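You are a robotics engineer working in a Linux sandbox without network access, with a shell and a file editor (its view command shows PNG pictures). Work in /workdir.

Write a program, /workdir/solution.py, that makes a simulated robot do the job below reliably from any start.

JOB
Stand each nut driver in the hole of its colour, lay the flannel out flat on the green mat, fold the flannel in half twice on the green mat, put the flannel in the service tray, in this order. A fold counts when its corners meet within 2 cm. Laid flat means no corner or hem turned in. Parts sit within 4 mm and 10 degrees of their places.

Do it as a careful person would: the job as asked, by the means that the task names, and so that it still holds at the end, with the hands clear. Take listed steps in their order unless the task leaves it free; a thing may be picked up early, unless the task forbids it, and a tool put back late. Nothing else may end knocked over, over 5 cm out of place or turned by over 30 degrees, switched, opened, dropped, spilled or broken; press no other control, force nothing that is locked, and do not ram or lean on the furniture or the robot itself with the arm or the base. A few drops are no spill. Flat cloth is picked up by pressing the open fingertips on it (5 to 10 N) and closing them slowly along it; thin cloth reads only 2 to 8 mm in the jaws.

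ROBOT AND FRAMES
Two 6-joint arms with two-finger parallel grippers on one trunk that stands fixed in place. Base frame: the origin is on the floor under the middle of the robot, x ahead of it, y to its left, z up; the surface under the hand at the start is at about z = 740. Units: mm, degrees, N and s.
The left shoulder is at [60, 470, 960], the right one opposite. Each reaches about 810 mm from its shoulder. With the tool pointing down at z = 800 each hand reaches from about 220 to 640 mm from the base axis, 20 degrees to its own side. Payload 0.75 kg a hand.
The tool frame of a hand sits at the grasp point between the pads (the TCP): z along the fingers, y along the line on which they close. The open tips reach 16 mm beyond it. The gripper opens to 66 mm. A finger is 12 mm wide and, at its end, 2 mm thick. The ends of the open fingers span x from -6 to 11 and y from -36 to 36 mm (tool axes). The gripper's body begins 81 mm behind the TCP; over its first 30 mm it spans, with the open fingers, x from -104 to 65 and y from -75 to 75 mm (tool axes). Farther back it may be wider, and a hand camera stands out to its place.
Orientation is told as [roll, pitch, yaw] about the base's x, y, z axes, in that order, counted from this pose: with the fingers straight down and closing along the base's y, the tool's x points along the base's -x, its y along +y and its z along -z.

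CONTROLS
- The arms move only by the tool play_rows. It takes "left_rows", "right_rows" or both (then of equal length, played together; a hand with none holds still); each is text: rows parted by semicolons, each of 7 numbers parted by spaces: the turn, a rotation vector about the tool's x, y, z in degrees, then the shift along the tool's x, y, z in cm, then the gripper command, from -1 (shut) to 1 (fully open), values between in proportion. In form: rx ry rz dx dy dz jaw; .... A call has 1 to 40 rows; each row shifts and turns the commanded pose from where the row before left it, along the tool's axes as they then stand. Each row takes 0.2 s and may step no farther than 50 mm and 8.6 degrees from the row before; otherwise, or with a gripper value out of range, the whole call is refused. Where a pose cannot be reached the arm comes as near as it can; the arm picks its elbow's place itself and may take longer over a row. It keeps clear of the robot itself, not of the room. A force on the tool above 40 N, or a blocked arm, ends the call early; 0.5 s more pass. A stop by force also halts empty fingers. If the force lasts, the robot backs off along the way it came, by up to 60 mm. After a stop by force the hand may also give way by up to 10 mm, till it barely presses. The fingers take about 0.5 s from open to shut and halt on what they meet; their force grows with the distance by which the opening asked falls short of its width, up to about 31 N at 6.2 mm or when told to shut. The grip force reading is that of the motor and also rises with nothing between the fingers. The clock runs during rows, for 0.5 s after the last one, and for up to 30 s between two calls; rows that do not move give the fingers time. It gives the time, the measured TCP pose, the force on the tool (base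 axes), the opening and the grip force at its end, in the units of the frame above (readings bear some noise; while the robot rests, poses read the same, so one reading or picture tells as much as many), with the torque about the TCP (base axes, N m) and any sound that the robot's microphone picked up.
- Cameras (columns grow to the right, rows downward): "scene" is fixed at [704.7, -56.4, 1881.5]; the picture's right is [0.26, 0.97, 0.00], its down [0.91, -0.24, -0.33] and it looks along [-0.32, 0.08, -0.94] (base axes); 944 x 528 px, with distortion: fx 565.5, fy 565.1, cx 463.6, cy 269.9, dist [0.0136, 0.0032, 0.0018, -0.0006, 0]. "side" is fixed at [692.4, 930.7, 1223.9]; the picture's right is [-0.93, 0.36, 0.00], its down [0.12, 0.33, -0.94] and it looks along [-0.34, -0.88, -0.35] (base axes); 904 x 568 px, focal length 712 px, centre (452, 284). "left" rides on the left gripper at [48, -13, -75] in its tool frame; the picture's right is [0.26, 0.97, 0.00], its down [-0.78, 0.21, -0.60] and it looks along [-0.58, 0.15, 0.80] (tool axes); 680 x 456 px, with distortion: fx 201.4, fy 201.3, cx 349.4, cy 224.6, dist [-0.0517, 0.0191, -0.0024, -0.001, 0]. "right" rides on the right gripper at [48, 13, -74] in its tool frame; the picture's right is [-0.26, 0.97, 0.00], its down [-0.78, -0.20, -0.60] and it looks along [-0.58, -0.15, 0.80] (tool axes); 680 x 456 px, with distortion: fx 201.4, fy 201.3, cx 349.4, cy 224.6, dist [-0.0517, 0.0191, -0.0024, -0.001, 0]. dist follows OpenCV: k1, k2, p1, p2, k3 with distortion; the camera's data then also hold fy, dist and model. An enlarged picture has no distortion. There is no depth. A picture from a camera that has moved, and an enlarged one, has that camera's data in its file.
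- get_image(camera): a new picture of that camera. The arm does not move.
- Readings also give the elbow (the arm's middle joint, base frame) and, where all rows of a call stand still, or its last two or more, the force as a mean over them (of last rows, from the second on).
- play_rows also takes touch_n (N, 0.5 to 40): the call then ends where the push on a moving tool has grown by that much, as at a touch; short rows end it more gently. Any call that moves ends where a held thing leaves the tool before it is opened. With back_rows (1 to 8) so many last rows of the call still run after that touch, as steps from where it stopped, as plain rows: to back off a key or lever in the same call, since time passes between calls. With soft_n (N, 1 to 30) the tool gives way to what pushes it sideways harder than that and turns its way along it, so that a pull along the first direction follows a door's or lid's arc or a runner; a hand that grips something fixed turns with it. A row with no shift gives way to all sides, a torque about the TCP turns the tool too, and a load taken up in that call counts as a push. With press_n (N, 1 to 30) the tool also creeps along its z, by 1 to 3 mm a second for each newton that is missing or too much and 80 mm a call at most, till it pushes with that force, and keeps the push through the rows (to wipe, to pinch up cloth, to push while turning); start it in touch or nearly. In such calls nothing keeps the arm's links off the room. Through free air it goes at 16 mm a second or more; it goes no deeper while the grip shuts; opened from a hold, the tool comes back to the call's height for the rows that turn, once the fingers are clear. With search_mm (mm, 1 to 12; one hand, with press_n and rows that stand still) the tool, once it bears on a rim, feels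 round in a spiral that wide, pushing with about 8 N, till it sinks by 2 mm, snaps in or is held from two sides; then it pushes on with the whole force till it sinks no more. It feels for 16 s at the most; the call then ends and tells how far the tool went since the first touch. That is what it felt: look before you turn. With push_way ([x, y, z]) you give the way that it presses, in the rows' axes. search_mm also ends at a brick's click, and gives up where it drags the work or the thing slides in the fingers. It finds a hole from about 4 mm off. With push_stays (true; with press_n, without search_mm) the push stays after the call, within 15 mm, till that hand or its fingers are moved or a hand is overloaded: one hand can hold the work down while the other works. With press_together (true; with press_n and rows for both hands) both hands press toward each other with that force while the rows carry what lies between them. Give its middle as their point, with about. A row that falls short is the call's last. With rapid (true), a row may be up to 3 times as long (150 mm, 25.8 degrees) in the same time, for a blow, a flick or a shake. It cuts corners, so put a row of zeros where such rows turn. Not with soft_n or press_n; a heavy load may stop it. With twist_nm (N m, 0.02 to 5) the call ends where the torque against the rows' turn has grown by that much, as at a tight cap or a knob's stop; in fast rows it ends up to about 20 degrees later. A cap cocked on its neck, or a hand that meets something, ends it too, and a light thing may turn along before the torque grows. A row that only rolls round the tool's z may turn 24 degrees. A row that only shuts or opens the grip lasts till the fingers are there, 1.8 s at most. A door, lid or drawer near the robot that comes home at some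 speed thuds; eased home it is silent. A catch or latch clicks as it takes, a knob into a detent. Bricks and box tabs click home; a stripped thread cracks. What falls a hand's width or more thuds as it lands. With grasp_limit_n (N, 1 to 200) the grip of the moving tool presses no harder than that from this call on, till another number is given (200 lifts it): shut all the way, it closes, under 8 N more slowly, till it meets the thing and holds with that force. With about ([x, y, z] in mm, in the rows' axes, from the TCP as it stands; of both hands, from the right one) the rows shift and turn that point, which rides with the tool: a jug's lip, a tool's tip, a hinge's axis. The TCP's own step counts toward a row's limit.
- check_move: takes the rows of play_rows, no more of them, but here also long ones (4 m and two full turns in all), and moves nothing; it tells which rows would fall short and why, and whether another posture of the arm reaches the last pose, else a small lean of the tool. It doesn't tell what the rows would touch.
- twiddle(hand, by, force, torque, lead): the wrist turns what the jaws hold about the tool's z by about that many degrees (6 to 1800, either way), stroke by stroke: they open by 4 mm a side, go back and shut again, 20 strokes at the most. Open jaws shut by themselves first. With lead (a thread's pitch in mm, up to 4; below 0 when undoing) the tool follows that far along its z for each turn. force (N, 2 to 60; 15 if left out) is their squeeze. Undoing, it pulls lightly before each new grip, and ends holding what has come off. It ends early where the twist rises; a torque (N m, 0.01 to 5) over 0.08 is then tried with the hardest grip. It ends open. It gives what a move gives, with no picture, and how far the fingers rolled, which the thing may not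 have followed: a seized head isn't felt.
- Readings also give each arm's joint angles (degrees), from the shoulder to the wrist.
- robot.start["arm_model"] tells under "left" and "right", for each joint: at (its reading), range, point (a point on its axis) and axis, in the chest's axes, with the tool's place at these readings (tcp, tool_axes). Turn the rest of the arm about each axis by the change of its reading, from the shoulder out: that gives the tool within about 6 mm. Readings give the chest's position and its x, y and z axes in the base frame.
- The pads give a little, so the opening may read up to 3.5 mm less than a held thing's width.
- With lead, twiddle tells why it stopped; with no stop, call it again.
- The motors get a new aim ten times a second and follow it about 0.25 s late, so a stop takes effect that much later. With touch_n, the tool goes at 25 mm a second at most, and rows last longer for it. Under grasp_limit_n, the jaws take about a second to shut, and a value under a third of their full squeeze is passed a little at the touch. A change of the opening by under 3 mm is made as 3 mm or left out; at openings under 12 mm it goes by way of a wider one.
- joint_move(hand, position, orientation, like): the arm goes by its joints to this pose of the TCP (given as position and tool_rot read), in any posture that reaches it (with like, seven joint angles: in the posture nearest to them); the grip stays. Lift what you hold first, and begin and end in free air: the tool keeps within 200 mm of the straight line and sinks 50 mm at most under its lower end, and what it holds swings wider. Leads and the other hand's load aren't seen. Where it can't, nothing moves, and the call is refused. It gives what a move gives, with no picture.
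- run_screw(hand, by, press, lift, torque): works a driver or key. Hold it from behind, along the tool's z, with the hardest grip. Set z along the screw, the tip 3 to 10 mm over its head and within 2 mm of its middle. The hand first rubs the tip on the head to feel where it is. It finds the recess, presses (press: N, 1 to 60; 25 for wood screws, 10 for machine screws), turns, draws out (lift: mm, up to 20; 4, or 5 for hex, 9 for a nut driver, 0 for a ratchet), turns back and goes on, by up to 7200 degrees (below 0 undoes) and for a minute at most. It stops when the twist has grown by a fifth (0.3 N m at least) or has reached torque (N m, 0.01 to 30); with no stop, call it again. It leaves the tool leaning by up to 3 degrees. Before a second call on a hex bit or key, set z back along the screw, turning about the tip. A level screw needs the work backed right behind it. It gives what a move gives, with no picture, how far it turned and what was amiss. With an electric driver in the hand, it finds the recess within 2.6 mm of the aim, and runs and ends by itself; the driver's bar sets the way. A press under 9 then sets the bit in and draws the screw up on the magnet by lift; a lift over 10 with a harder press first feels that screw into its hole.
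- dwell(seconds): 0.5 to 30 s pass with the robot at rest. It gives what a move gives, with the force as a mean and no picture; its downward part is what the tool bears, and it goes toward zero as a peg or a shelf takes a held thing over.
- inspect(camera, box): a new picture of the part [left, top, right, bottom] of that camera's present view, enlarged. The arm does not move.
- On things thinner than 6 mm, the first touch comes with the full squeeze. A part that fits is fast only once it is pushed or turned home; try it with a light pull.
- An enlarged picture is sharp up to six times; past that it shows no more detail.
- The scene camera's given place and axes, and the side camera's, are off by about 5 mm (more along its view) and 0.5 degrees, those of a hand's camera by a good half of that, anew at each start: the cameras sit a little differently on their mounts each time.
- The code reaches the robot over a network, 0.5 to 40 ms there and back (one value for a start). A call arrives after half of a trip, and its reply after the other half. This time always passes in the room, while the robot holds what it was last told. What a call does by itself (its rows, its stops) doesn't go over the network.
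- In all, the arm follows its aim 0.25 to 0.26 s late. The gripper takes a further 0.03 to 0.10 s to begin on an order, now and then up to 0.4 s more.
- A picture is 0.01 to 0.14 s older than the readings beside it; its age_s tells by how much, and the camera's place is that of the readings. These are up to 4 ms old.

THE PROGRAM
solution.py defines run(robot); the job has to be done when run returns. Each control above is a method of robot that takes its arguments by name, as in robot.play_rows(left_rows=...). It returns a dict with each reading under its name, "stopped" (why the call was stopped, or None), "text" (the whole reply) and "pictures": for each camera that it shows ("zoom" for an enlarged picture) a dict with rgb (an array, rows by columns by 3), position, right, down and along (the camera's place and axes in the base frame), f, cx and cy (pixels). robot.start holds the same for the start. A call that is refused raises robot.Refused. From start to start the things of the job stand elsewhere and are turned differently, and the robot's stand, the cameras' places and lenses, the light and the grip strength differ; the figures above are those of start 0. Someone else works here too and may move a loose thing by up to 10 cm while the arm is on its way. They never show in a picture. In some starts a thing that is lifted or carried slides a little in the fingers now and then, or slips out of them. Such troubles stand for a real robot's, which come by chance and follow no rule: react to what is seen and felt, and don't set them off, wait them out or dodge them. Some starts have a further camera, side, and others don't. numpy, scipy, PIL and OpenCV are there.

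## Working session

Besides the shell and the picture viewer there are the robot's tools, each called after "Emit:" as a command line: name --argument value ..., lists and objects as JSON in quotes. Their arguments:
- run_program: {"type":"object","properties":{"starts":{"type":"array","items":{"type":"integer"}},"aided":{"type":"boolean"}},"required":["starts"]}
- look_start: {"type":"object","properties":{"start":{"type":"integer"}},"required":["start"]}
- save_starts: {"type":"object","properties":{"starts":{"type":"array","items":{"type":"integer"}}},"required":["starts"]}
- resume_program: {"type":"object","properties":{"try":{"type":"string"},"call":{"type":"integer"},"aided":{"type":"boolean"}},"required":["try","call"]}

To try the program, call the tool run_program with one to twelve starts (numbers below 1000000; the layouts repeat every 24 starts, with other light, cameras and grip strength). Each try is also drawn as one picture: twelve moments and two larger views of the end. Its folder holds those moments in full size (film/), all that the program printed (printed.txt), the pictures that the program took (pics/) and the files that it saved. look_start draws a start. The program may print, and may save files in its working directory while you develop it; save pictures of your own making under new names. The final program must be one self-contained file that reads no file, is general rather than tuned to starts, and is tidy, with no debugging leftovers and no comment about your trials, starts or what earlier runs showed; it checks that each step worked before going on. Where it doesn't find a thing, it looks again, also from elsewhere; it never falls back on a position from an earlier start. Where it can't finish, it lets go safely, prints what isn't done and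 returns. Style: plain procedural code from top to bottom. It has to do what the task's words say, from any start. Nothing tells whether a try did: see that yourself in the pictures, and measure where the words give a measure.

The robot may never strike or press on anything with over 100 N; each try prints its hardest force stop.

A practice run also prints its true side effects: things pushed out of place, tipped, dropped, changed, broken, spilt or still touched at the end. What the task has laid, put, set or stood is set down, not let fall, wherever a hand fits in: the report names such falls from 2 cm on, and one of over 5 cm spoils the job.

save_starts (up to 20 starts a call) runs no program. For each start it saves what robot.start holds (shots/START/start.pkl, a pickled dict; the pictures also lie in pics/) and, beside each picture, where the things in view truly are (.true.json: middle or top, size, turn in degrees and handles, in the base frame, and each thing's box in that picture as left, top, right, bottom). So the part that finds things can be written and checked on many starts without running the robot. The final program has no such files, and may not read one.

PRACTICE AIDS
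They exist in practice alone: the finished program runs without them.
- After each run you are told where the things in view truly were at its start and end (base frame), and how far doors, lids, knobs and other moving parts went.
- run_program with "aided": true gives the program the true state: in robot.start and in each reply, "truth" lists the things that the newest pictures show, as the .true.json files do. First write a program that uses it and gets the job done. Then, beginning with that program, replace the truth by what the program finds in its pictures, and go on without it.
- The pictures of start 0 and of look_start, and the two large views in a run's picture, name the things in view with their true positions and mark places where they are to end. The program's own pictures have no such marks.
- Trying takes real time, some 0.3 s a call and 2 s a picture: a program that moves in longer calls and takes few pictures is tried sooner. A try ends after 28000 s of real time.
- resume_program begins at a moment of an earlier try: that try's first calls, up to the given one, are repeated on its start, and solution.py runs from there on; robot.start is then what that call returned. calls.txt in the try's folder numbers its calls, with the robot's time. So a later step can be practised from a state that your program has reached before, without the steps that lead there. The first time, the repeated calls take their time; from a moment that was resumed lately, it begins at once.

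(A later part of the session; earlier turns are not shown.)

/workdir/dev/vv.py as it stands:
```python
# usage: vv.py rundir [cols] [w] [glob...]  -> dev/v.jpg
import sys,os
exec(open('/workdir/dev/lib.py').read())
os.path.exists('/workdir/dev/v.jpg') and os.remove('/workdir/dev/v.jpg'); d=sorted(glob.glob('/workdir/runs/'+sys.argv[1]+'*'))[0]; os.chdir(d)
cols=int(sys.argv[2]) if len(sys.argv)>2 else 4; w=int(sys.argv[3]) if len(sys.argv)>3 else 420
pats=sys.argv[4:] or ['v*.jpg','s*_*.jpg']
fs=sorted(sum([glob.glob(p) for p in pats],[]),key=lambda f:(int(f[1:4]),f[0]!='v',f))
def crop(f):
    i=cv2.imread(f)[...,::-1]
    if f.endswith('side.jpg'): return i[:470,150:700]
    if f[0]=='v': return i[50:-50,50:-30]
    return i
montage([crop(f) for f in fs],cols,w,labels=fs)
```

```bash
cd /workdir; cat src/d_motion.py src/h_cloth_sight.py
```

```text
# ---------------------------------------------------------------- moving the arms
# The joints stick: each comes to rest short of its command. So the command leads the wanted
# angle in the direction of travel, by a lag that is learned on the way.

USUAL_LAG = np.array([[-0.25, -1.0, -0.7, -0.5, -0.35, -0.6], [0.25, 0.3, 0.7, 0.5, 0.35, 0.6]])
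GRIPPER_CORNERS = np.array([[5, -36, 16], [5, 36, 16], [65, -45, -81], [65, 45, -81], [0, -75, -81],
                            [0, 75, -81], [-104, -25, -81], [-104, 25, -81], [-55, 0, -70], [0, 0, -40]], float)
TRAVEL_Z = 915.0


def read_pose(reply, hand):
    axes = Rotation.from_euler("xyz", reply[hand + "_tool_rot"], degrees=True).as_matrix() @ FINGERS_DOWN
    return np.array(reply[hand + "_position"], float), axes


def note(reply):
    S.last = reply
    for hand in HANDS:
        rounded = np.delete(reply[hand + "_joint angles"], 2) * JOINT_SIGN[hand]
        S.reading[hand] = solve_near(hand, *read_pose(reply, hand), rounded, TCP, 3.0, AS_READ)


def begin(robot):
    S.robot = robot
    S.model = {hand: np.zeros(11) for hand in HANDS}
    S.mount = {name: np.zeros(6) for name in HANDS + ("scene",)}
    S.reading, S.holes, S.tray, S.standing, S.lying, S.grip = {}, {}, None, set(), {}, {}
    note(robot.start)
    S.goal = dict(S.reading)
    S.command = {hand: read_pose(robot.start, hand) for hand in HANDS}
    S.lead = {hand: np.zeros(6) for hand in HANDS}
    S.lag = {hand: USUAL_LAG.copy() for hand in HANDS}
    S.opening = {hand: FULLY_OPEN for hand in HANDS}
    S.adrift = {hand: True for hand in HANDS}
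    S.lens = {"scene": robot.start["pictures"]["scene"]}
    for hand in HANDS:
        place, axes = S.command[hand]
        S.lens[hand] = shifted(robot.start["pictures"][hand], axes.T, -axes.T @ place)


def width(hand):
    return S.last[hand + "_width"]


def now_at(hand, point=TIP):
    return tool_pose(hand, S.reading[hand], point)


def aimed_at(hand, point=TIP):
    return tool_pose(hand, S.goal[hand], point)


def go_by_joints(hand, q):
    """Command joint angles outright, which needs no straight path; returns whether that worked."""
    place, axes = tool_pose(hand, q, TCP, AS_READ)
    angles = Rotation.from_matrix(axes @ FINGERS_DOWN).as_euler("xyz", degrees=True)
    try:
        note(S.robot.joint_move(hand=hand, position=place.tolist(), orientation=angles.tolist(),
                                like=np.insert(q * JOINT_SIGN[hand], 2, 0.0).tolist()))
    except S.robot.Refused as refusal:
        log("joint move refused", refusal)  # DEV
        return False
    S.command[hand], S.adrift[hand] = (place, axes), bool(S.last["stopped"])
    report([hand], 0, {"joints": 1}, S.last["stopped"])  # DEV
    return not S.adrift[hand]


def bulge(hand, q):
    """How far the fingertips stray from the straight line when the joints go to these angles."""
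    ends = [tool_pose(hand, angles, TIP)[0] for angles in (S.reading[hand], q, (S.reading[hand] + q) / 2)]
    return length(ends[2] - (ends[0] + ends[1]) / 2)


def rows_for(commands, openings):
    """Rows of text, the pose that each leaves commanded and the command that each belongs to."""
    rows, poses, sources = {hand: [] for hand in commands}, {hand: [S.command[hand]] for hand in commands}, []
    for i in range(len(next(iter(commands.values())))):
        aims = {hand: tool_pose(hand, commands[hand][i], TCP, AS_READ) for hand in commands}
        moves = {hand: (aims[hand][0] - poses[hand][-1][0], turn_of(poses[hand][-1][1].T @ aims[hand][1]))
                 for hand in commands}
        parts = max(int(max(length(shift) / 49.5, length(turn) / 8.5)) + 1 for shift, turn in moves.values())
        sources += [i] * parts
        for hand, (shift, turn) in moves.items():
            for _ in range(parts):
                place, axes = poses[hand][-1]
                jaw = 2 * openings[hand][i] / FULLY_OPEN - 1
                rows[hand].append(" ".join("%.4f" % v for v in (*turn / parts, *axes.T @ shift / parts / 10, jaw)))
                poses[hand].append((place + shift / parts, axes @ turned(turn / parts)))
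    return rows, poses, sources


def play(commands, openings, **options):
    """Play commanded joint angles as rows; returns why the robot stopped early, or None."""
    rows, poses, sources = rows_for(commands, openings)
    for first in range(0, len(sources), 40):
        note(S.robot.play_rows(**{hand + "_rows": "; ".join(rows[hand][first:first + 40]) for hand in rows}, **options))
        stopped, short = S.last["stopped"], re.search(r"row (\d+)[^()]*short", S.last["text"])
        for hand in commands:
            S.command[hand] = poses[hand][min(first + 40, len(sources))]
            S.opening[hand] = openings[hand][-1]
        report(commands, len(sources), options, stopped or (short and "fell short"))  # DEV
        if short and not stopped:
            i = sources[first + int(short.group(1)) - 1]
            if all(bulge(hand, commands[hand][i]) < 15 and go_by_joints(hand, commands[hand][i]) for hand in commands):
                rest = [{hand: values[hand][i + 1:] for hand in commands} for values in (commands, openings)]
                return play(*rest, **options)
            stopped = "out of reach"
        if stopped or "press_n" in options:
            for hand in commands:
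                axes = S.command[hand][1]
                S.goal[hand] = S.reading[hand]
                place, read_axes = tool_pose(hand, S.goal[hand] + S.lead[hand], TCP, AS_READ)
                S.command[hand] = (place, axes if length(turn_of(axes.T @ read_axes)) < 3 else read_axes)
                S.adrift[hand] = True
        if stopped:
            return stopped
    return None


def follow(paths, opening=None, **options):
    """Move through joint angles, one row each, the hands together."""
    count = max(len(path) for path in paths.values())
    commands, openings = {}, {}
    for hand, path in paths.items():
        commands[hand] = []
        for q in list(path) + [path[-1]] * (count - len(path)):
            if np.abs(q - S.goal[hand]).max() > 1e-6:
                S.lead[hand] = np.clip(S.lead[hand] + 8 * (q - S.goal[hand]), *S.lag[hand])
            S.goal[hand] = q
            commands[hand].append(q + S.lead[hand])
        openings[hand] = np.broadcast_to(S.opening[hand] if opening is None else opening, count)
    return play(commands, openings, **options)


def anchor(hand):
    """In free air, set the command afresh after a stop has left it unknown."""
    q = S.reading[hand]
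    if S.adrift[hand] and go_by_joints(hand, q + S.lead[hand]):
        S.goal[hand] = q


def settle(hands, tolerance=2.0, point=TIP):
    """In free air, nudge the joints that are off until the tool has come to where it is wanted."""
    for turn in range(4):
        commands = {}
        for hand in hands:
            if np.abs(S.goal[hand] - S.reading[hand]).max() > 3:
                S.goal[hand] = solve_near(hand, *aimed_at(hand, point), S.reading[hand], point)
            miss, lead, lag = S.goal[hand] - S.reading[hand], S.lead[hand], S.lag[hand]
            pushing = np.array([lead <= lag[0] + 1e-6, lead >= lag[1] - 1e-6])
            if turn == 0 and not S.adrift[hand]:
                lag[:] = np.sort(np.clip(lag + 0.4 * miss * pushing, USUAL_LAG - 1.2, USUAL_LAG + 1.2), 0)
            place = now_at(hand, point)[0]
            if length(place - aimed_at(hand, point)[0]) > tolerance:
                _, _, spins, points = arm_chain(hand, S.reading[hand])
                matters = np.radians(np.abs(miss)) * length(np.cross(spins, place - points)) > 0.4 * tolerance
                middle, half = lag.mean(0), 0.4 * (lag[1] - lag[0])
                nudged = np.where(miss > 0, np.maximum(lead + 0.8 * miss, middle + half),
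                                  np.minimum(lead + 0.8 * miss, middle - half))
                S.lead[hand] = np.where(matters, nudged, lead)
                if matters.any():
                    commands[hand] = [S.goal[hand] + S.lead[hand]]
        if not commands or play(commands, {hand: [S.opening[hand]] for hand in commands}):
            return


def line(hand, start, place, axes=None, point=TIP, step=36.0, count=None):
    """Joint angles along a straight line from those at `start`."""
    from_place, from_axes = tool_pose(hand, start, point)
    turn = np.zeros(3) if axes is None else turn_of(from_axes.T @ axes)
    count = count or int(max(length(place - from_place) / step, length(turn) / 6.5)) + 1
    path = [start]
    for share in np.arange(1, count + 1) / count:
        aim = from_place + share * (place - from_place)
        path.append(solve_near(hand, aim, from_axes @ turned(share * turn), path[-1], point))
    return path[1:]


def move(hand, place, axes=None, point=TIP, step=36.0, opening=None, **options):
    return follow({hand: line(hand, S.goal[hand], place, axes, point, step)}, opening, **options)


def headroom(hand, q, load=(), ground=830.0):
    """How far the gripper and its load are above the ground and the things that stand on it."""
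    place, axes = tool_pose(hand, q)
    points = place + np.vstack([GRIPPER_CORNERS, *load]) @ axes.T
    tops = np.where(points[:, 0] < 181, 864.0, ground)
    if S.holes:
        tops[within(S.tray, TRAY_OUTSIDE, points, 60 if ground > 785 else 0)] = 778.0 if ground > 730 else 765.0
        tops[within(S.tray, ((-25, -165), (25, 165)), points, 15)] = RAIL_Z + 8
        for colour in S.standing:
            tops[length(points[:, :2] - S.holes[colour]) < 42] = 888.0
    return (points[:, 2] - tops).min()


def arms_apart(hand, q):
    """The width of the widest upright gap between this arm and the other one as it stands."""
    ways, spread = direction(np.arange(0, 360, 10.0)), []
    for arm, angles in ((hand, q), (other_hand(hand), S.reading[other_hand(hand)])):
        place, axes, _, joints = arm_chain(arm, angles)
        spread.append(((place + GRIPPER_CORNERS @ axes.T)[:, :2] @ ways, joints[:, :2] @ ways))
    return np.max(np.minimum(spread[0][0].min(0), spread[0][1].min(0) - 45) - np.maximum(spread[1][0].max(0), spread[1][1].max(0) + 45))


def swing(hand, start, end, load=(), spare=20.0, step=40.0):
    """Joint angles from one posture to another, raised where the gripper would come too low."""
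    poses = [tool_pose(hand, start + share * (end - start)) for share in np.linspace(0, 1, 13)]
    count = int(12 * max(max(length(b[0] - a[0]) / step, length(turn_of(a[1].T @ b[1])) / 7.0)
                         for a, b in zip(poses, poses[1:]))) + 1
    count = max(count, int(np.abs(end - start).max() / 9) + 1)
    path = start + np.linspace(0, 1, count + 1)[:, None] * (end - start)
    for _ in range(3):
        lack = np.array([max(0.0, spare - headroom(hand, q, load)) for q in path])
        lack[[0, -1]] = 0
        if lack.max() < 2:
            break
        rows = np.arange(len(path))
        lift = np.max(lack[:, None] - 15.0 * np.abs(rows[:, None] - rows), 0).clip(0)
        for i in rows[1:-1]:
            place, axes = tool_pose(hand, path[i])
            path[i] = solve_near(hand, place + lift[i] * UP, axes, path[i], TCP, 1.5)
    return list(path[1:])


def rise(hand, start, z):
    """Joint angles that take the fingertips straight up to a height, if they are lower."""
    tip = tool_pose(hand, start, TIP)[0]
    return line(hand, start, at_height(tip, z)) if tip[2] < z - 2 else [start]


def travel(hand, end, opening=None, floor=TRAVEL_Z):
    """Take an empty hand up, across and down to a posture."""
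    for attempt in range(3):
        up = rise(hand, S.goal[hand], floor + 60 * attempt)
        down = rise(hand, end, floor + 60 * attempt)[::-1]
        if S.adrift[hand]:
            follow({hand: up})
            anchor(hand)
            up = [S.goal[hand]]
        if attempt == 2 and go_by_joints(hand, down[0]):
            S.goal[hand], up = down[0], down[:1]
        stopped = follow({hand: up + swing(hand, up[-1], down[0]) + down[1:] + [end]}, opening)
        if not stopped:
            if np.abs(S.reading[hand] - end).max() > 12 and bulge(hand, end) < 25:
                go_by_joints(hand, end + S.lead[hand])
            return
    raise Trouble("the %s arm was stopped on its way: %s" % (hand, stopped))


def nearest_posture(hand, options):
    return min(options, key=lambda q: np.abs(q - S.goal[hand]).sum())


def set_opening(hands, opening, rows=2, **options):
    return follow({hand: [S.goal[hand]] * rows for hand in hands}, opening, **options)


def parking(hand, region):
    """A posture near the shoulder in which the hand hides nothing of a region from above."""
    outline = cv2.convexHull(project(camera_at("scene"), region).astype(np.float32))
    for inward in (0, 25, 50, 75):
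        yaw = -inward if hand == "left" else inward
        place = at_height(SHOULDER[hand][:2] + 190 * direction(yaw), 990)
        q = nearest_posture(hand, postures(hand, place, tool_axes(yaw)))
        position, axes = tool_pose(hand, q)
        pixels = project(camera_at("scene"), position + GRIPPER_CORNERS @ axes.T)
        if all(cv2.pointPolygonTest(outline, tuple(pixel), True) < -4 for pixel in pixels):
            break
    return q


def park(hands, region):
    for hand in hands:
        q = parking(hand, region)
        if np.abs(q - S.goal[hand]).max() > 3:
            travel(hand, q)


def mat_corners(margin=0.0):
    return at_height(from_frame(S.mat, (MAT_HALF + margin) * np.array([[-1, -1], [1, -1], [1, 1], [-1, 1]])), TABLE_Z)


def tray_corners(margin=0.0):
    (x0, y0), (x1, y1) = np.add(TRAY_OUTSIDE, [[-margin], [margin]])
    return at_height(from_frame(S.tray, [[x0, y0], [x1, y0], [x1, y1], [x0, y1]]), TRAY_FLOOR_Z)


# ---------------------------------------------------------------- seeing the flannel

LONG_SIDE, SHORT_SIDE, HEM, CLOTH_CELL = 392.0, 335.0, 17.0, 1.5


def cloth_in(camera, centre, half, z):
    """The flannel in a top view: its mask, its outline and where its red stripes are, or None."""
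    view, places, valid = top_view(camera, centre, half, z, CLOTH_CELL)
    warmth = (view[..., 0] - view[..., 2]) / (view.sum(-1) + 20)
    on_mat = within(S.mat, (-MAT_HALF, MAT_HALF), places, -4)
    in_tray = within(S.tray, TRAY_OUTSIDE, places, 12)
    yellow = (view[..., 1] - view[..., 2]) / (view.sum(-1) + 20)
    sure = valid & (warmth > 0.18) & (yellow > 0.15)
    if sure.sum() < 500:
        return None
    usual, usual_yellow = np.median(warmth[sure]), np.median(yellow[sure])
    stripes = (warmth > 0.9 * usual) & (tint(view)[..., 0] > np.median(tint(view)[sure, 0]) + 0.28)
    mask = np.where(on_mat, warmth > 0.45 * usual, (yellow > 0.68 * usual_yellow) & (warmth > 0.7 * usual)
                    | stripes & ~in_tray) & valid
    mask = cv2.morphologyEx(mask.astype(np.uint8), cv2.MORPH_OPEN, np.ones((3, 3), np.uint8))
    mask = cv2.morphologyEx(mask, cv2.MORPH_CLOSE, cv2.getStructuringElement(cv2.MORPH_ELLIPSE, (7, 7)))
    contour = max(cv2.findContours(mask, cv2.RETR_EXTERNAL, cv2.CHAIN_APPROX_NONE)[0], key=cv2.contourArea, default=None)
    if contour is None or cv2.contourArea(contour) * CLOTH_CELL ** 2 < 6000:
        return None
    mask = cv2.drawContours(np.zeros_like(mask), [contour], 0, 1, -1)
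    outline = ndimage.gaussian_filter1d(places[contour[:, 0, 1], contour[:, 0, 0]], 1.0, 0, mode="wrap")
    ground = (mask == 0) & ((view[..., 1] > 1.12 * view[..., 0]) | (warmth > 0.06) & ~on_mat)
    cloth = SimpleNamespace(view=view, ground=ground, origin=places[0, 0], mask=mask.astype(np.float32), outline=evenly(outline, 2.0),
                            depth=cv2.distanceTransform(mask, cv2.DIST_L2, 5) * CLOTH_CELL - CLOTH_CELL / 2,
                            stripes=(stripes & (mask > 0)).astype(np.float32),
                            share=mask.sum() * CLOTH_CELL ** 2 / (LONG_SIDE * SHORT_SIDE), middle=places[mask > 0].mean(0))
    cloth.corners = sharp_corners(cloth)
    return cloth


def value_at(cloth, layer, places):
    places = np.asarray(places, float)
    cells = ((places[..., :2] - cloth.origin) / CLOTH_CELL)[..., ::-1]
    return sample(layer, cells.reshape(-1, 1, 2)).reshape(places.shape[:-1])


def evenly(outline, step):
    """A closed outline with its points evenly spaced, going anticlockwise."""
    closed = np.vstack([outline, outline[:1]])
    if np.sum(closed[:-1, 0] * closed[1:, 1] - closed[1:, 0] * closed[:-1, 1]) < 0:
        closed = closed[::-1]
    run = np.r_[0, np.cumsum(length(np.diff(closed, axis=0)))]
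    return np.stack([np.interp(np.arange(0, run[-1], step), run, closed[:, i]) for i in (0, 1)], -1)


def sharp_corners(cloth):
    """The points of the outline that jut out, each matched with the looks of a true corner."""
    outline = cloth.outline
    ahead, behind = (unit(np.roll(outline, shift, 0) - outline) for shift in (-12, 12))
    angles = np.degrees(np.arctan2(ahead[:, 0] * behind[:, 1] - ahead[:, 1] * behind[:, 0], np.sum(ahead * behind, 1))) % 360
    peaks = np.flatnonzero((angles == ndimage.minimum_filter1d(angles, 17, mode="wrap")) & (angles < 145))
    return [match_corner(cloth, outline[i], heading(ahead[i]) + angles[i] / 2, angles[i]) for i in peaks]


def match_corner(cloth, place, inward, angle):
    """Fit two square edges, with a stripe beside the short one; `long` is the long one's heading."""
    steps = np.arange(4.0, 35.0, 5.0)
    row = lambda offset: np.stack([np.full(len(steps), offset), steps], -1)
    inside, outside = (np.vstack([row(offset), row(offset)[:, ::-1]]) for offset in (3.0, -3.0))
    places = place + np.stack(np.mgrid[-6:7:1.5, -6:7:1.5], -1).reshape(-1, 1, 2)
    best = SimpleNamespace(place=place, inward=inward, angle=angle, long=inward, likeness=0.0)
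    for turn in np.arange(-20, 21, 4):
        for side in (-1, 1):
            axes = np.array([direction(inward + turn + 45 * side), direction(inward + turn - 45 * side)])
            seen = lambda layer, points: value_at(cloth, layer, places + points @ axes).mean(1)
            stripe = np.max([seen(cloth.stripes, row(offset)) for offset in HEM + np.array([-3, 0, 3])], 0)
            likeness = (seen(cloth.mask, inside) * (1 - seen(cloth.mask, outside))) ** 2 * (0.3 + 0.7 * stripe)
            if likeness.max() > max(best.likeness, 0.2):
                fitted = places[likeness > likeness.max() - 0.02, 0].mean(0)
                best = SimpleNamespace(place=fitted, inward=inward + turn, angle=angle, long=inward + turn + 45 * side,
                                       likeness=likeness.max())
    return best


def free_edge(cloth, start, end, hidden=0.0):
    """Whether the outline runs straight from one place to another, apart from a stretch hidden at the end."""
    first, last = (np.argmin(length(cloth.outline - place)) for place in (start, end))
    count = len(cloth.outline)
    arc = cloth.outline[(first + np.linspace(0, wrap(last - first, count), 60).astype(int)) % count]
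    arc = arc[length(arc - end) >= hidden]
    return len(arc) > 20 and np.abs((arc - start) @ across(unit(arc[-1] - start))).max() < 20 and \
        length(arc[-1] - end) < hidden + 30


def sides_of(corners):
    return length(np.roll(corners, -1, 0) - corners)


def four_corners(cloth):
    """The outermost points of an oblong outline, anticlockwise from the one nearest the mat's near left."""
    sides = np.roll(cloth.outline, -10, 0) - cloth.outline
    turn = np.angle(np.sum(np.exp(4j * (np.arctan2(sides[:, 1], sides[:, 0]) - np.radians(S.mat[2])))), True) / 4
    corners = np.array([cloth.outline[np.argmax(cloth.outline @ direction(S.mat[2] + turn + way))]
                        for way in (135, 225, 315, 45)])
    for i, corner in enumerate(corners):
        seen = min(cloth.corners, key=lambda each: length(each.place - corner), default=None)
        if seen and seen.likeness > 0.6 and length(seen.place - corner) < 6:
            corners[i] = seen.place
    return corners


def flat_corners(cloth):
    """The four corners of the flannel if it lies flat with no corner or hem turned in, else None."""
    corners = four_corners(cloth)
    sides = sides_of(corners)
    whole = np.tile([LONG_SIDE, SHORT_SIDE] if sides[0] > sides[1] else [SHORT_SIDE, LONG_SIDE], 2)
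    dent = max(cv2.pointPolygonTest(corners.astype(np.float32), tuple(point), True) for point in cloth.outline)
    likeness = [max((each.likeness for each in cloth.corners if length(each.place - corner) < 6), default=0) for corner in corners]
    log("flat?", sides - whole, "dent %.1f" % dent, np.array(likeness) * 10, "share %.3f" % cloth.share)  # DEV
    return corners if min(likeness) > 0.6 and np.all(sides > whole - 11) and dent < 8 and cloth.share > 0.965 else None


def cloth_on_table():
    return cloth_in(take_close_up("scene", mat_corners(70)), S.mat[:2], MAT_HALF + 130, TABLE_Z + 3)


def look_at_cloth(hands=HANDS):
    """Move these hands out of the way and look at the mat from above."""
    park(hands, mat_corners(10))
    cloth = cloth_on_table()
    describe(cloth)  # DEV
    if cloth is None:
        raise Trouble("the flannel is not to be seen")
    return cloth


def seen_at(hand):
    """Where a hand's fingertips seem to be on the mat, seen from above."""
    eye = camera_at("scene")["position"]
    return meet_level(eye, unit(now_at(hand)[0] - eye), TABLE_Z + 3)[:2]


def lies_as_before(cloth):
    """Whether no part of the flannel has come on to ground that was bare."""
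    now = cloth_on_table()
    bare = ndimage.binary_erosion(cloth.ground, iterations=5)
    if now is not None and np.sum(now.mask[bare]) * CLOTH_CELL ** 2 >= 900: log("MOVED", np.sum(now.mask[bare]) * CLOTH_CELL ** 2)  # DEV
    return now is not None and np.sum(now.mask[bare]) * CLOTH_CELL ** 2 < 900
```

```bash
cd /workdir; cat src/i_cloth_moves.py src/y_dev.py
```

```text
# ---------------------------------------------------------------- handling the flannel

PINCH_OPENING, SWEEP_OPENING, HANDS_APART = 38.0, 44.0, 235.0


class Mishap(Trouble):
    """The flannel was missed or lost, and has to be looked at afresh."""


def reaching(hand, place, twist):
    """The posture at a place with the fingers leaning outward no more than is needed, or None."""
    for lean in range(0, 100, 2):
        axes = tool_axes(bearing(hand, place), lean) @ about_z(-twist)
        for q in postures(hand, place, axes, TIP, 1):
            if q[2] > 36 and abs(q[3]) < 90:
                return q
    return None


def reach_at(hand, height):
    """How far from its shoulder a hand can carry the flannel at a height above the mat."""
    for radius in range(min(810, int(700 + height)), 500, -5):
        if reaching(hand, at_height(SHOULDER[hand][:2] + [radius, 0], TABLE_Z + height), 0) is not None:
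            break
    return radius - 5.0


def yaw_of(hand):
    """Where the hand would face if its lean away from the shoulder were taken out."""
    place, axes = aimed_at(hand)
    side = at_height(across(direction(bearing(hand, place))), 0)
    return bearing(hand, place) + np.degrees(np.arctan2(side @ -axes[:, 0], side @ axes[:, 1]))


def holds_cloth(hand):
    return 0.7 < width(hand) < 25 and S.opening[hand] == 0


def carry(paths):
    stopped = follow(paths)
    if stopped or not all(holds_cloth(hand) for hand in paths):
        raise Mishap(stopped or "the flannel has slipped out")


def glide(stations, yaws=None, step=26.0):
    """Carry the flannel through stations, each with a place for every hand, leaning as the reach needs."""
    routes = {hand: np.array([aimed_at(hand)[0]] + [station[hand] for station in stations]) for hand in stations[0]}
    run = np.r_[0, np.cumsum(np.max([length(np.diff(places, axis=0)) for places in routes.values()], 0) + 1e-6)]
    first = {hand: yaw_of(hand) for hand in routes}
    spin = {hand: wrap(yaws[hand] - first[hand]) if yaws else 0.0 for hand in routes}
    count = int(max(run[-1] / step, *(abs(angle) / 7 for angle in spin.values()))) + 1
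    paths = {}
    for hand, places in routes.items():
        q, paths[hand] = S.goal[hand], []
        for share in np.arange(1, count + 1) / count:
            place = np.array([np.interp(share * run[-1], run, places[:, i]) for i in range(3)])
            twist = np.clip(first[hand] + share * spin[hand] - bearing(hand, place), -150, 150)
            ideal, axes = reaching(hand, place, twist), tool_pose(hand, q)[1]
            turn = np.zeros(3) if ideal is None else turn_of(axes.T @ tool_pose(hand, ideal)[1])
            q = solve_near(hand, place, axes @ turned(turn * min(1.0, 14.0 / (length(turn) + 1e-9))), q)
            paths[hand].append(q)
    carry(paths)


def above_mat(place, height):
    return at_height(place, TABLE_Z + height)


def abreast(left, span, height, way=None):
    """A station with the left hand over a place and the right hand a span from it, by default along the mat."""
    way = S.mat[2] - 90 if way is None else way
    return {"left": above_mat(left, height), "right": above_mat(left[:2] + span * direction(way), height)}


def span_of(where=now_at):
    return length(where("left")[0] - where("right")[0])


def hang_up(left, height, yaws):
    """Raise the flannel that both hands hold and part them till it holds them back; returns their span."""
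    start, gap = aimed_at("left")[0], aimed_at("right")[0] - aimed_at("left")[0]
    span, way = max(length(gap) - 20, HANDS_APART), heading(gap)
    glide([abreast(start[:2] + share ** 2 * (left - start[:2]), span, 60 + np.sqrt(share) * (height - 60),
                   way + share * wrap(S.mat[2] - 90 - way)) for share in (0.1, 0.3, 0.5, 0.75, 1)], yaws)
    slack = np.clip(span - span_of(), -4, 4)
    while span_of(aimed_at) - span_of() < slack + 8 and span_of() < 450:
        glide([abreast(left, span_of(aimed_at) + 13, height)])
    log("SPAN", span_of())  # DEV
    return span_of() - 6


def tipped(axes, toward, angle):
    """These axes, turned so that the fingertips point more toward a heading."""
    return turned(angle * at_height(direction(toward - 90), 0)) @ axes


def low_pose(hand, spots, yaw, toward=0.0, tilt=0.0, ground=TABLE_Z):
    """The least lean with which the fingertips can touch the ground at these spots, or None."""
    outward = 1 if abs(wrap(yaw - bearing(hand, spots[0]))) <= 90 else -1
    for lean in range(0, 50, 4):
        axes = tipped(tool_axes(yaw, outward * lean), toward, tilt)
        options = [[q for q in postures(hand, at_height(spot, ground - 6), axes, TIP, 1)
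                    if q[2] > 34 and abs(q[3]) < 100 and headroom(hand, q, ground=TABLE_Z - 20) > 0] for spot in spots]
        if all(options):
            return SimpleNamespace(hand=hand, spot=spots[0], yaw=yaw, lean=lean, axes=axes, posture=options[0][0])
    return None


def facing(hand, place, line_heading):
    """Of the two ways along a line, the one that leads away from the shoulder."""
    return bearing(hand, place) + wrap(line_heading - bearing(hand, place), 180)


def plan_pinch(hand, cloth, target, shun=()):
    """Where and how both fingers can press on the cloth nearest to a target; None if out of reach."""
    grid = target + np.stack(np.mgrid[-60:61:2, -60:61:2], -1).reshape(-1, 2)
    grid = grid[within(S.mat, (-MAT_HALF, MAT_HALF), grid, -3)]
    feet = np.array([[x, y] for x in (-5, 5) for y in (-PINCH_OPENING / 2 - 1.5, PINCH_OPENING / 2 + 1.5)])
    plans = []
    for turn in np.arange(-90, 90, 7.5) if len(grid) else []:
        yaw = bearing(hand, target) + turn
        cramped = value_at(cloth, cloth.depth, grid[:, None] + from_frame(np.array([0, 0, yaw]), feet)).min(1) < 4
        plan = not cramped.all() and low_pose(hand, [grid[np.argmin(length(grid - target) + 1000 * cramped)]], yaw)
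        if plan and arms_apart(hand, plan.posture) > 38:
            plan.cost = length(plan.spot - target) + 0.25 * plan.lean + 0.04 * abs(turn)
            plan.cost += sum(max(0.0, 20 - 0.5 * abs(wrap(yaw - failed, 180))) for failed in shun)
            plans.append(plan)
    return min(plans, key=lambda plan: plan.cost, default=None)


def plan_sweep(hand, edge, inward, tilt):
    """How one finger, on the mat before an edge, can sweep all layers up against the other; None if out of reach."""
    spots = [edge + inset * direction(inward) for inset in (SWEEP_OPENING / 2 - 6, SWEEP_OPENING - 6)]
    plan = low_pose(hand, spots, facing(hand, edge, inward + 90), inward, tilt)
    if plan:
        plan.end, plan.tilt = spots[1], tilt
    return plan


def hover(plan, cloth, opening, top):
    """Bring the open fingers over their spot; returns whether the flannel still lies as it was seen."""
    travel(plan.hand, line(plan.hand, plan.posture, above_mat(plan.spot, top + 20))[-1], opening, TABLE_Z + top + 80)
    settle([plan.hand], 2.5)
    return lies_as_before(cloth)


def close_on_cloth(plan, path, openings):
    """Shut the fingers while they press on the mat, and lift them a little; returns whether they hold the flannel."""
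    hand = plan.hand
    follow({hand: [S.goal[hand]] * 2 + path + path[-1:]}, np.r_[openings[0], openings, 0],
           press_n=7.0, push_way=list(plan.axes.T @ -UP))
    log("grip", hand, plan.spot, "yaw %.0f lean %.0f" % (plan.yaw, plan.lean), "at", now_at(hand)[0], "w", width(hand), "g", S.last[hand + "_grasp_force"])  # DEV
    move(hand, aimed_at(hand)[0] + 25 * UP, step=8)
    anchor(hand)
    log("HELD", "sweep" if hasattr(plan, "end") else "pinch", holds_cloth(hand), width(hand))  # DEV
    return holds_cloth(hand)


def pinch(plan, cloth, top=15.0):
    """Pinch up a ridge of the top layer."""
    if not hover(plan, cloth, PINCH_OPENING, top):
        return False
    move(plan.hand, above_mat(plan.spot, 2), plan.axes, step=7)
    return close_on_cloth(plan, [S.goal[plan.hand]] * 5, np.linspace(PINCH_OPENING, 0, 6))


def sweep(plan, cloth):
    """Take an edge, with all its layers, between the fingers."""
    if not hover(plan, cloth, SWEEP_OPENING, 15.0):
        return False
    move(plan.hand, above_mat(plan.spot, SWEEP_OPENING / 2 * np.sin(np.radians(plan.tilt)) + 1), plan.axes, step=7)
    path = line(plan.hand, S.goal[plan.hand], above_mat(plan.end, 1), count=8)
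    return close_on_cloth(plan, path, np.linspace(SWEEP_OPENING, 0, 9))


def draw_off(shifts, step):
    follow({hand: line(hand, S.goal[hand], aimed_at(hand)[0] + shift, step=step) for hand, shift in shifts.items()})


def let_go(hands):
    """Open the fingers where they are and draw them up out of the cloth."""
    set_opening(hands, 30.0)
    draw_off({hand: 60 * UP for hand in hands}, 15)


def lay_edge(ends, way, ground=TABLE_Z):
    """Put the held edge down at these places, tipping it over toward a heading, and let it spring flat."""
    poses = {}
    for hand, end in ends.items():
        yaw = yaw_of(hand) + wrap(way + 90 - yaw_of(hand), 180)
        options = (low_pose(hand, [end[:2]], yaw, way + 180, tilt, ground + 12) for tilt in range(20, -41, -10))
        pose = next(filter(None, options), None)
        poses[hand] = (at_height(end, ground + 12), pose.axes if pose else None)
        log("lay edge", hand, end, pose and pose.lean, pose and pose.axes[:, 2] * 10)  # DEV
    count = max(len(line(hand, S.goal[hand], *poses[hand], step=11)) for hand in ends)
    carry({hand: line(hand, S.goal[hand], *poses[hand], count=count) for hand in ends})
    snap()  # DEV
    follow({hand: line(hand, S.goal[hand], poses[hand][0] + 12 * UP, count=4) for hand in ends}, [16, 32, 48, 64])
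    draw_off({hand: 60 * UP for hand in ends}, 15)


def put_down():
    """After a mishap, lower whatever still hangs in the fingers on to the mat and let it go."""
    for _ in range(2):
        hands = [hand for hand in HANDS if holds_cloth(hand)]
        try:
            for hand in hands:
                anchor(hand)
            if len(hands) == 1:
                hand = hands[0]
                spots = from_frame(S.mat, np.linspace([-30, 0], [-150, 190 if hand == "left" else -190], 20))
                spot = spots[np.argmax(distance_from(hand, spots) < 720)]
                glide([{hand: at_height(spot, max(aimed_at(hand)[0][2], TABLE_Z + 190))}, {hand: above_mat(spot, 50)}])
            elif hands:
                glide([abreast(from_frame(S.mat, [-120, 205]), span_of(), height) for height in (190, 50)])
            break
        except Mishap:
            continue
    let_go([hand for hand in HANDS if S.opening[hand] == 0] or HANDS)
#DEVFILE
np.set_printoptions(precision=1, suppress=True, linewidth=250)
T0 = time.time(); S.debug = None; S.size = 0
def log(*a):
    with open("log.txt", "a") as f: print(*a, file=f)
def report(hands, n, options, stopped):
    r = S.last
    log("[%4.0f %6.1f] n%d" % (time.time() - T0, r["t"], n), {k: v for k, v in options.items() if k != "push_way"} or "",
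        *["| %s %s e%s q%s F%s w%.1f g%.0f" % (h[0], now_at(h)[0], now_at(h)[0] - aimed_at(h)[0], S.reading[h].round().astype(int), np.round(r[h + "_ft_force"]).astype(int), width(h), r[h + "_grasp_force"]) for h in hands], stopped or "")
    if stopped or "search_mm" in options: log("      TEXT", " ".join(l for l in r["text"].split("\n") if not l.startswith(("left_", "right_", "chest", "t:")))[:500])
def save_state(name):
    pickle.dump({k: v for k, v in vars(S).items() if k not in ("robot",)}, open(name + ".pkl", "wb"))
    log("STATE", name, "t", S.last["t"])
def load_state(robot, path):
    S.grip = {}; vars(S).update(pickle.load(open(path, "rb"))); S.robot = robot
def keep(name, obj): pickle.dump(obj, open(name + ".pkl", "wb"))
def show(name, rgb): cv2.imwrite(name + ".jpg", np.clip(rgb, 0, 255).astype(np.uint8)[..., ::-1])


def record(name, camera):
    S.count = getattr(S, "count", 0) + 1
    c = dict(camera); c["rgb"] = cv2.imencode(".jpg", camera["rgb"][..., ::-1], [cv2.IMWRITE_JPEG_QUALITY, 96])[1]
    keep("c%03d_%s" % (S.count, name), dict(camera=c, truth=getattr(S, "truth", None), tray=S.tray, mat=getattr(S, "mat", None), holes=S.holes,
         tool={h: now_at(h, TCP) for h in HANDS}, held=getattr(S, "held", None), t=S.last["t"]))
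    log("   pic c%03d_%s" % (S.count, name))




def describe(cloth):
    t = [o for o in (S.truth or []) if o["name"] == "flannel" and "own_corners" in o]
    if t: log("TRUTH", np.array(t[0]["own_corners"]).astype(int).tolist(), {k: v for k, v in t[0].items() if k in ("lies_open", "top_z", "foot_top_z", "folds")})
    if cloth is None: return log("no cloth")
    log("cloth share %.2f" % cloth.share, [(*c.place.round().astype(int).tolist(), int(c.angle), round(float(c.likeness), 2)) for c in cloth.corners])
    im = cloth.view.copy(); cell = lambda p: tuple(int(round(v)) for v in ((np.asarray(p)[:2] - cloth.origin) / CLOTH_CELL)[::-1])
    for p in cloth.outline[::2]: cv2.circle(im, cell(p), 0, (255, 0, 255), -1)
    for c in cloth.corners:
        cv2.circle(im, cell(c.place), 4, (255, 255, 255), 1)
        if c.likeness > 0.3: cv2.line(im, cell(c.place), cell(c.place + 40 * c.likeness * direction(c.long)), (0, 255, 255), 2)
    for k, p in enumerate(t[0]["own_corners"] if t else []): cv2.putText(im, str(k), tuple(np.add(cell(p), (-4, 4)).tolist()), 0, 0.45, (0, 0, 255), 2)
    show("v%03d" % S.count, im)
def snap(name="side"):
    try: r = S.robot.get_image(camera=name)
    except Exception as e: name = "scene"; r = S.robot.get_image(camera=name)
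    show("s%03d_%.0f_%s" % (S.count, S.last["t"], name), r["pictures"][name]["rgb"])
    t = [o for o in (r.get("truth") or []) if o["name"] == "flannel" and "own_corners" in o]
    if t: log("HANG", (max(now_at(h)[0][2] for h in HANDS if S.opening[h] == 0) - np.array(t[0]["own_corners"])[:, 2]).astype(int) if min(S.opening.values()) == 0 else "")
def true_corners():
    return np.array([o for o in S.truth if o["name"] == "flannel" and "own_corners" in o][0]["own_corners"], float)
def take_over(robot, path):
    load_state(robot, path); note(robot.start); S.goal = dict(S.reading)
    for h in HANDS:
        S.command[h] = read_pose(robot.start, h); S.opening[h] = 0.0 if width(h) < 12 else FULLY_OPEN; S.adrift[h] = True; S.lead[h] = np.zeros(6); anchor(h)
```

```bash
cd /workdir; cat src/j_spreading.py; cat dev/m3.py; cat dev/ms.sh dev/lg.sh
```

```text
# ---------------------------------------------------------------- spreading the flannel
# Hung from a point on one long edge, the flannel has a corner of the other long edge lowest. Stretched
# between these two, it has the second corner of that edge lowest, with nothing draped over the edge.

LEFT_LINE = 206.0  # where the left hand passes along the mat


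def along_long_edge(corner, place):
    """Whether the long edge that starts at this corner leads toward a place."""
    return corner.likeness > 0.5 and abs(wrap(corner.long - heading(place - corner.place))) < 25


def best_pinch(hand, cloth, spots, failed):
    """The best plan for pinching one of these spots, each with its place and worth, or None."""
    plans = []
    for spot in spots:
        plan = plan_pinch(hand, cloth, spot.place, failed)
        if plan:
            plan.target, plan.worth = spot, spot.worth - plan.cost / 150
            plans.append(plan)
    return max(plans, key=lambda plan: plan.worth, default=None)


def rated(corner, worth):
    return SimpleNamespace(**vars(corner), worth=worth)


def any_corners(cloth):
    return [rated(corner, corner.likeness + length(corner.place - cloth.middle) / 800) for corner in cloth.corners]


def edge_spots(cloth):
    """Spots on a long edge about a hand's width from a corner, each with the length that would hang from it."""
    spots = []
    for corner in (corner for corner in cloth.corners if corner.likeness > 0.7):
        side, first = int(np.sign(wrap(corner.inward - corner.long))), np.argmin(length(cloth.outline - corner.place))
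        edge = cloth.outline[(first + side * np.arange(76)) % len(cloth.outline)]
        straight = unit(edge[13:] - edge[5:-8]) @ direction(corner.long) > 0.8
        run = 2 * np.argmin(np.r_[straight, False]) + 4
        if run > 80:
            spots.append(SimpleNamespace(place=edge[run // 2], inward=corner.long + 50 * side, long=corner.long, likeness=1.0,
                                         hang=length([SHORT_SIDE - 15, LONG_SIDE - run]), worth=corner.likeness + run / 200))
    return spots


def trailing_corners(cloth):
    """The corners far from the right hand, the farthest rated best."""
    apart = [length(corner.place - seen_at("right")) for corner in cloth.corners]
    return [rated(corner, corner.likeness + far / 80) for corner, far in zip(cloth.corners, apart) if far > max(apart) - 50]


def partner_corners(cloth, place, hidden=90.0):
    """The corners that a free long edge seems to join with a place."""
    return [rated(corner, corner.likeness + length(corner.place - place) / 200) for corner in cloth.corners
            if 270 < length(corner.place - place) < LONG_SIDE + 25 and free_edge(cloth, corner.place, place, hidden)
            and (corner.likeness < 0.6 or along_long_edge(corner, place))]


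def take(hand, find, cloth=None):
    """Pinch the best of the spots that `find` sees on the flannel; returns that spot."""
    failed = []
    for _ in range(5):
        cloth = cloth or look_at_cloth([hand])
        plan = best_pinch(hand, cloth, find(cloth), failed)
        if plan is None:
            break
        log("take", hand, plan.target.place, "likeness %.2f" % plan.target.likeness, find.__name__[:4])  # DEV
        if pinch(plan, cloth, 75.0 if cloth.share < 0.35 else 35.0):
            S.grip[hand] = SimpleNamespace(inward=plan.target.inward - plan.yaw, long=plan.target.long - plan.yaw)
            return plan.target
        cloth, failed = None, failed + [plan.yaw]
    raise Mishap("the %s hand found nothing to take" % hand)


def handover_spot():
    """A spot toward the mat's near left corner that the left hand reaches with ease."""
    spots = from_frame(S.mat, np.linspace([-60, 140], [-170, 215], 23))
    return spots[np.argmin(np.abs(distance_from("left", spots) - 570) + 5 * (290 - spots[:, 0]).clip(0))]


def trail_out(tip, hang, good):
    """Hang the flannel from the right hand and drag it away from a spot till its lowest corner lies well there."""
    way = from_frame(S.mat, [140, -215]) - tip
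    for twist in (0, 180, 90, -90):
        run = min(hang - 40, length(way))
        stations = [(-45, hang + 25), (55, hang - 25), (run, max(50.0, 1.4 * (hang - run)))]
        stations = [{"right": above_mat(tip + s * unit(way), height)} for s, height in stations]
        glide([{"right": above_mat(aimed_at("right")[0], 200)}, stations[0]], {"right": heading(-way) - S.grip["right"].inward + twist})
        snap()  # DEV
        glide(stations[1:])
        cloth = look_at_cloth(["left"])
        if good(cloth):
            break
        hang = np.clip(length(cloth.outline - seen_at("right")).max() + 25 + 0.2 * (aimed_at("right")[0][2] - TABLE_Z), 300, 490)
    return cloth


def tip_in_reach(cloth):
    plan = best_pinch("left", cloth, trailing_corners(cloth), ())
    return plan and plan.target.likeness > 0.7


def ears(cloth):
    return partner_corners(cloth, seen_at("left"))


def farthest_left(height, side=LEFT_LINE):
    """How far along the mat the left hand can carry the flannel at a height."""
    xs = np.arange(-200.0, 241.0, 4.0)
    reached = distance_from("left", from_frame(S.mat, np.c_[xs, np.full(len(xs), side)])) < reach_at("left", height)
    return xs[reached].max(initial=xs[0])


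def slanted(left_x, right_x, span, height, side=LEFT_LINE):
    """A station with the hands a span apart, each at its own distance along the mat."""
    slant = np.degrees(np.arcsin(np.clip((right_x - left_x) / span, -0.6, 0.6)))
    return abreast(from_frame(S.mat, [left_x, side]), span, height, S.mat[2] - 90 + slant)


def draw_in(span):
    """Lay the stretched flannel down toward the robot till its lowest corner lies well for the right hand."""
    near, hang = max(-140.0, 265 - S.mat[0]), 295.0
    for _ in range(3):
        run = hang - 45
        left = min(run, farthest_left(hang + 60) - near)
        right = left + (run - left) / 0.58
        stations = [slanted(near + share * left, near + share * right, span, height)
                    for share, height in ((0.3, hang + 70), (1, hang + 60), (1, hang + 25), (0.7, hang - 15), (0, 75))]
        glide(stations[:3])
        glide(stations[3:], step=20)
        cloth = look_at_cloth([])
        plan = best_pinch("right", cloth, ears(cloth), ())
        if plan and plan.target.likeness > 0.7:
            break
        hang = np.clip(to_frame(S.mat, cloth.outline)[:, 0].max() - near + 65, 240, 340)
    let_go(["right"])


def lay_away(span):
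    """Lay the flannel that hangs by a long edge down away from the robot, so that its free edge lies nearest."""
    hang, (near, side) = SHORT_SIDE - 20, to_frame(S.mat, handover_spot())
    near, side = max(min(near, -110), 285 - S.mat[0]), np.clip(side, 180, 192)
    left = min(230.0, farthest_left(130, side) - near)
    stations = [slanted(near + share * left, near + share * min(230, left + 60), span, height, side)
                for share, height in ((-0.12, hang + 45), (-0.12, hang + 20), (0.2, hang - 18), (1, hang + 25 - left))]
    glide(stations, step=18)
    let_go(HANDS)


def stretch(along):
    """Hang the flannel between the hands, each turned so that this line of its grip points to the other."""
    yaws = {hand: S.mat[2] + way - getattr(S.grip[hand], along) for hand, way in zip(HANDS, (-90, 90))}
    span = hang_up(from_frame(S.mat, [-90, LEFT_LINE - 10]), 390, yaws)
    snap()  # DEV
    return span


def long_edge_starts(cloth):
    """The corners for the left hand from which a free long edge leads to one that the right hand can pinch."""
    starts = []
    for corner in cloth.corners:
        ends = [end for end in partner_corners(cloth, corner.place, 0) if length(end.place - corner.place) > 325
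                and end.place[1] < corner.place[1] - 120 and (corner.likeness < 0.6 or along_long_edge(corner, end.place))
                and max(corner.likeness, end.likeness) > 0.7]
        plan = best_pinch("right", cloth, ends, ())
        if plan:
            starts.append(rated(corner, corner.likeness + plan.worth))
    return starts


def open_up(cloth):
    """Go through the grips that lead from the way the flannel lies toward a long edge laid out straight."""
    if best_pinch("left", cloth, long_edge_starts(cloth), ()):
        take("left", long_edge_starts, cloth)
    elif best_pinch("right", cloth, edge_spots(cloth), ()):
        hang = take("right", edge_spots, cloth).hang
        take("left", trailing_corners, trail_out(handover_spot(), hang, tip_in_reach))
        draw_in(stretch("inward"))
    else:
        take("right", any_corners, cloth)
        trail_out(from_frame(S.mat, [-100, 110]), 480.0, edge_spots)
        return let_go(["right"])
    take("right", ears)
    lay_away(stretch("long"))


def plan_hem_grip(hand, corner):
    """How to take a corner by its long edge."""
    return plan_sweep(hand, corner.place + 17 * direction(corner.long), 2 * corner.inward - corner.long, 4.5)


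def long_edge_in_reach(cloth):
    """The corners, left and right, of a straight long edge that both hands can take, or None."""
    true = [corner for corner in cloth.corners if corner.likeness > 0.6]
    pairs = [(a, b) for a in true for b in true if a.place[1] > b.place[1] + 200 and cloth.share > 0.42
             and length(a.place - b.place) > LONG_SIDE - 35 and along_long_edge(a, b.place) and along_long_edge(b, a.place)
             and free_edge(cloth, a.place, b.place) and plan_hem_grip("left", a) and plan_hem_grip("right", b)]
    return min(pairs, key=lambda pair: pair[0].place[0] + pair[1].place[0], default=None)


def take_hem(hand, cloth, corner):
    """Take a corner by its long edge; returns the hand's yaw against that edge."""
    for _ in range(4):
        cloth = cloth or look_at_cloth([hand])
        corner = min(cloth.corners, key=lambda seen: length(seen.place - corner.place))
        plan = corner.likeness > 0.4 and plan_hem_grip(hand, corner)
        if not plan:
            break
        if sweep(plan, cloth):
            return plan.yaw - corner.long
        cloth = None
    raise Mishap("the %s hand could not take the hem" % hand)


def lay_out(cloth, corners):
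    """Hang the flannel up by a long edge and lay it flat toward the robot."""
    yaws = {"left": take_hem("left", cloth, corners[0]) + S.mat[2] - 90}
    yaws["right"] = take_hem("right", None, corners[1]) + S.mat[2] + 90
    hang = SHORT_SIDE - 12
    span = hang_up(from_frame(S.mat, [-60, LEFT_LINE]), hang + 40, yaws)
    snap()  # DEV
    near = np.clip(farthest_left(hang + 10) - hang - 20, -225, -145)
    station = lambda x, height: abreast(from_frame(S.mat, [near + x, LEFT_LINE]), span, height)
    glide([station(hang + 20, hang + 30)])
    glide([station(hang + 15, hang + 5), station(hang - 35, hang - 25), station(55, 60)], step=18)
    snap()  # DEV
    lay_edge(station(0, 0), S.mat[2] + 180)


def slide(cloth, shift):
    """Press two fingertips on the flat flannel near its leading edge and slide it along the mat."""
    spots = cloth.middle + np.arange(260, 0, -5)[:, None] * unit(shift)
    for spot in spots[value_at(cloth, cloth.depth, spots) > 30]:
        plan = low_pose("right", [spot, spot + shift], bearing("right", spot + shift))
        if plan:
            if hover(plan, cloth, FULLY_OPEN, 15.0):
                move("right", above_mat(spot, 2), step=7)
                path = line("right", S.goal["right"], above_mat(spot + shift, 2), step=6)
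                follow({"right": [S.goal["right"]] * 2 + path}, press_n=4.0, push_way=list(plan.axes.T @ -UP))
                draw_off({"right": 50 * UP}, 12)
            return


def spread_flannel():
    """Get the flannel flat on the mat, a long edge toward the robot; returns how it then lies."""
    for _ in range(16):
        cloth = look_at_cloth()
        save_state("round%d" % _)  # DEV
        if S.last["t"] > getattr(S, "limit", 1e9): break  # DEV
        try:
            corners = flat_corners(cloth)
            if corners is not None and abs(wrap(heading(corners[0] - corners[1]) - S.mat[2] - 90)) < 12:
                local = to_frame(S.mat, corners)
                if np.all(np.abs(local) < MAT_HALF + 2):
                    return cloth
                slide(cloth, from_frame(S.mat, [-15, 22]) - corners.mean(0))
            elif pair := long_edge_in_reach(cloth):
                lay_out(cloth, pair)
            else:
                open_up(cloth)
        except Mishap as mishap:
            log("MISHAP", mishap)  # DEV
            put_down()
    raise Trouble("the flannel could not be laid flat")




def run(robot):
    begin(robot); survey(); S.standing = set(COLOURS); save_state("surveyed")
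    S.limit = S.last["t"] + 330
    try:
        spread_flannel(); save_state("flat"); print("flat at", S.last["t"])
    except Exception as e:
        import traceback; log(traceback.format_exc()); print("EXC", repr(e)[:100])
#!/bin/bash
# ms.sh RUNNO cols w starts... : one-line logs + stacked montage
r=$1; c=$2; w=$3; shift 3
for s in "$@"; do echo "== $s"; /workdir/dev/lg.sh ${r}_start$s 150 | grep -v "^grip\|TRUTH\|HELD .* True\|^  \|Trace\|^shades\|surveyed\|^lay edge\|held thing" | sed 's/likeness //; s/free //; s/long //; s/False/F/g; s/True/T/g; s/\(\.[0-9]\)[0-9]\{3,\}/\1/g; s/^\(\[ *[0-9]* *[0-9.]*\]\).*g[0-9]* /\1 /; s/^take //; s/STATE //' | tr '\n' ';'; echo; python3 /workdir/dev/vv.py ${r}_start$s $c $w $PATS; cp /workdir/dev/v.jpg /workdir/dev/v_$s.jpg; done
python3 - "$@" <<'EOP'
import cv2,numpy as np,sys
cv2.imwrite('/workdir/dev/v.jpg',np.vstack([np.pad(cv2.imread('/workdir/dev/v_%s.jpg'%s),((0,4),(0,0),(0,0)),constant_values=255) for s in sys.argv[1:]]))
EOP
#!/bin/bash
# short log
grep -v "^\[.*[0-9] $" /workdir/runs/$1/log.txt | grep -v "pic c\|^survey\|^  *\[\|TEXT\|^cloth share\|^flat? \[.*share 0\.[0-7]" | sed 's/.top_z.: [0-9.]*, //; s/.lies_open.://; s/, \(7[0-9][0-9]\)\]/]/g' | cut -c1-${2:-130}
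```

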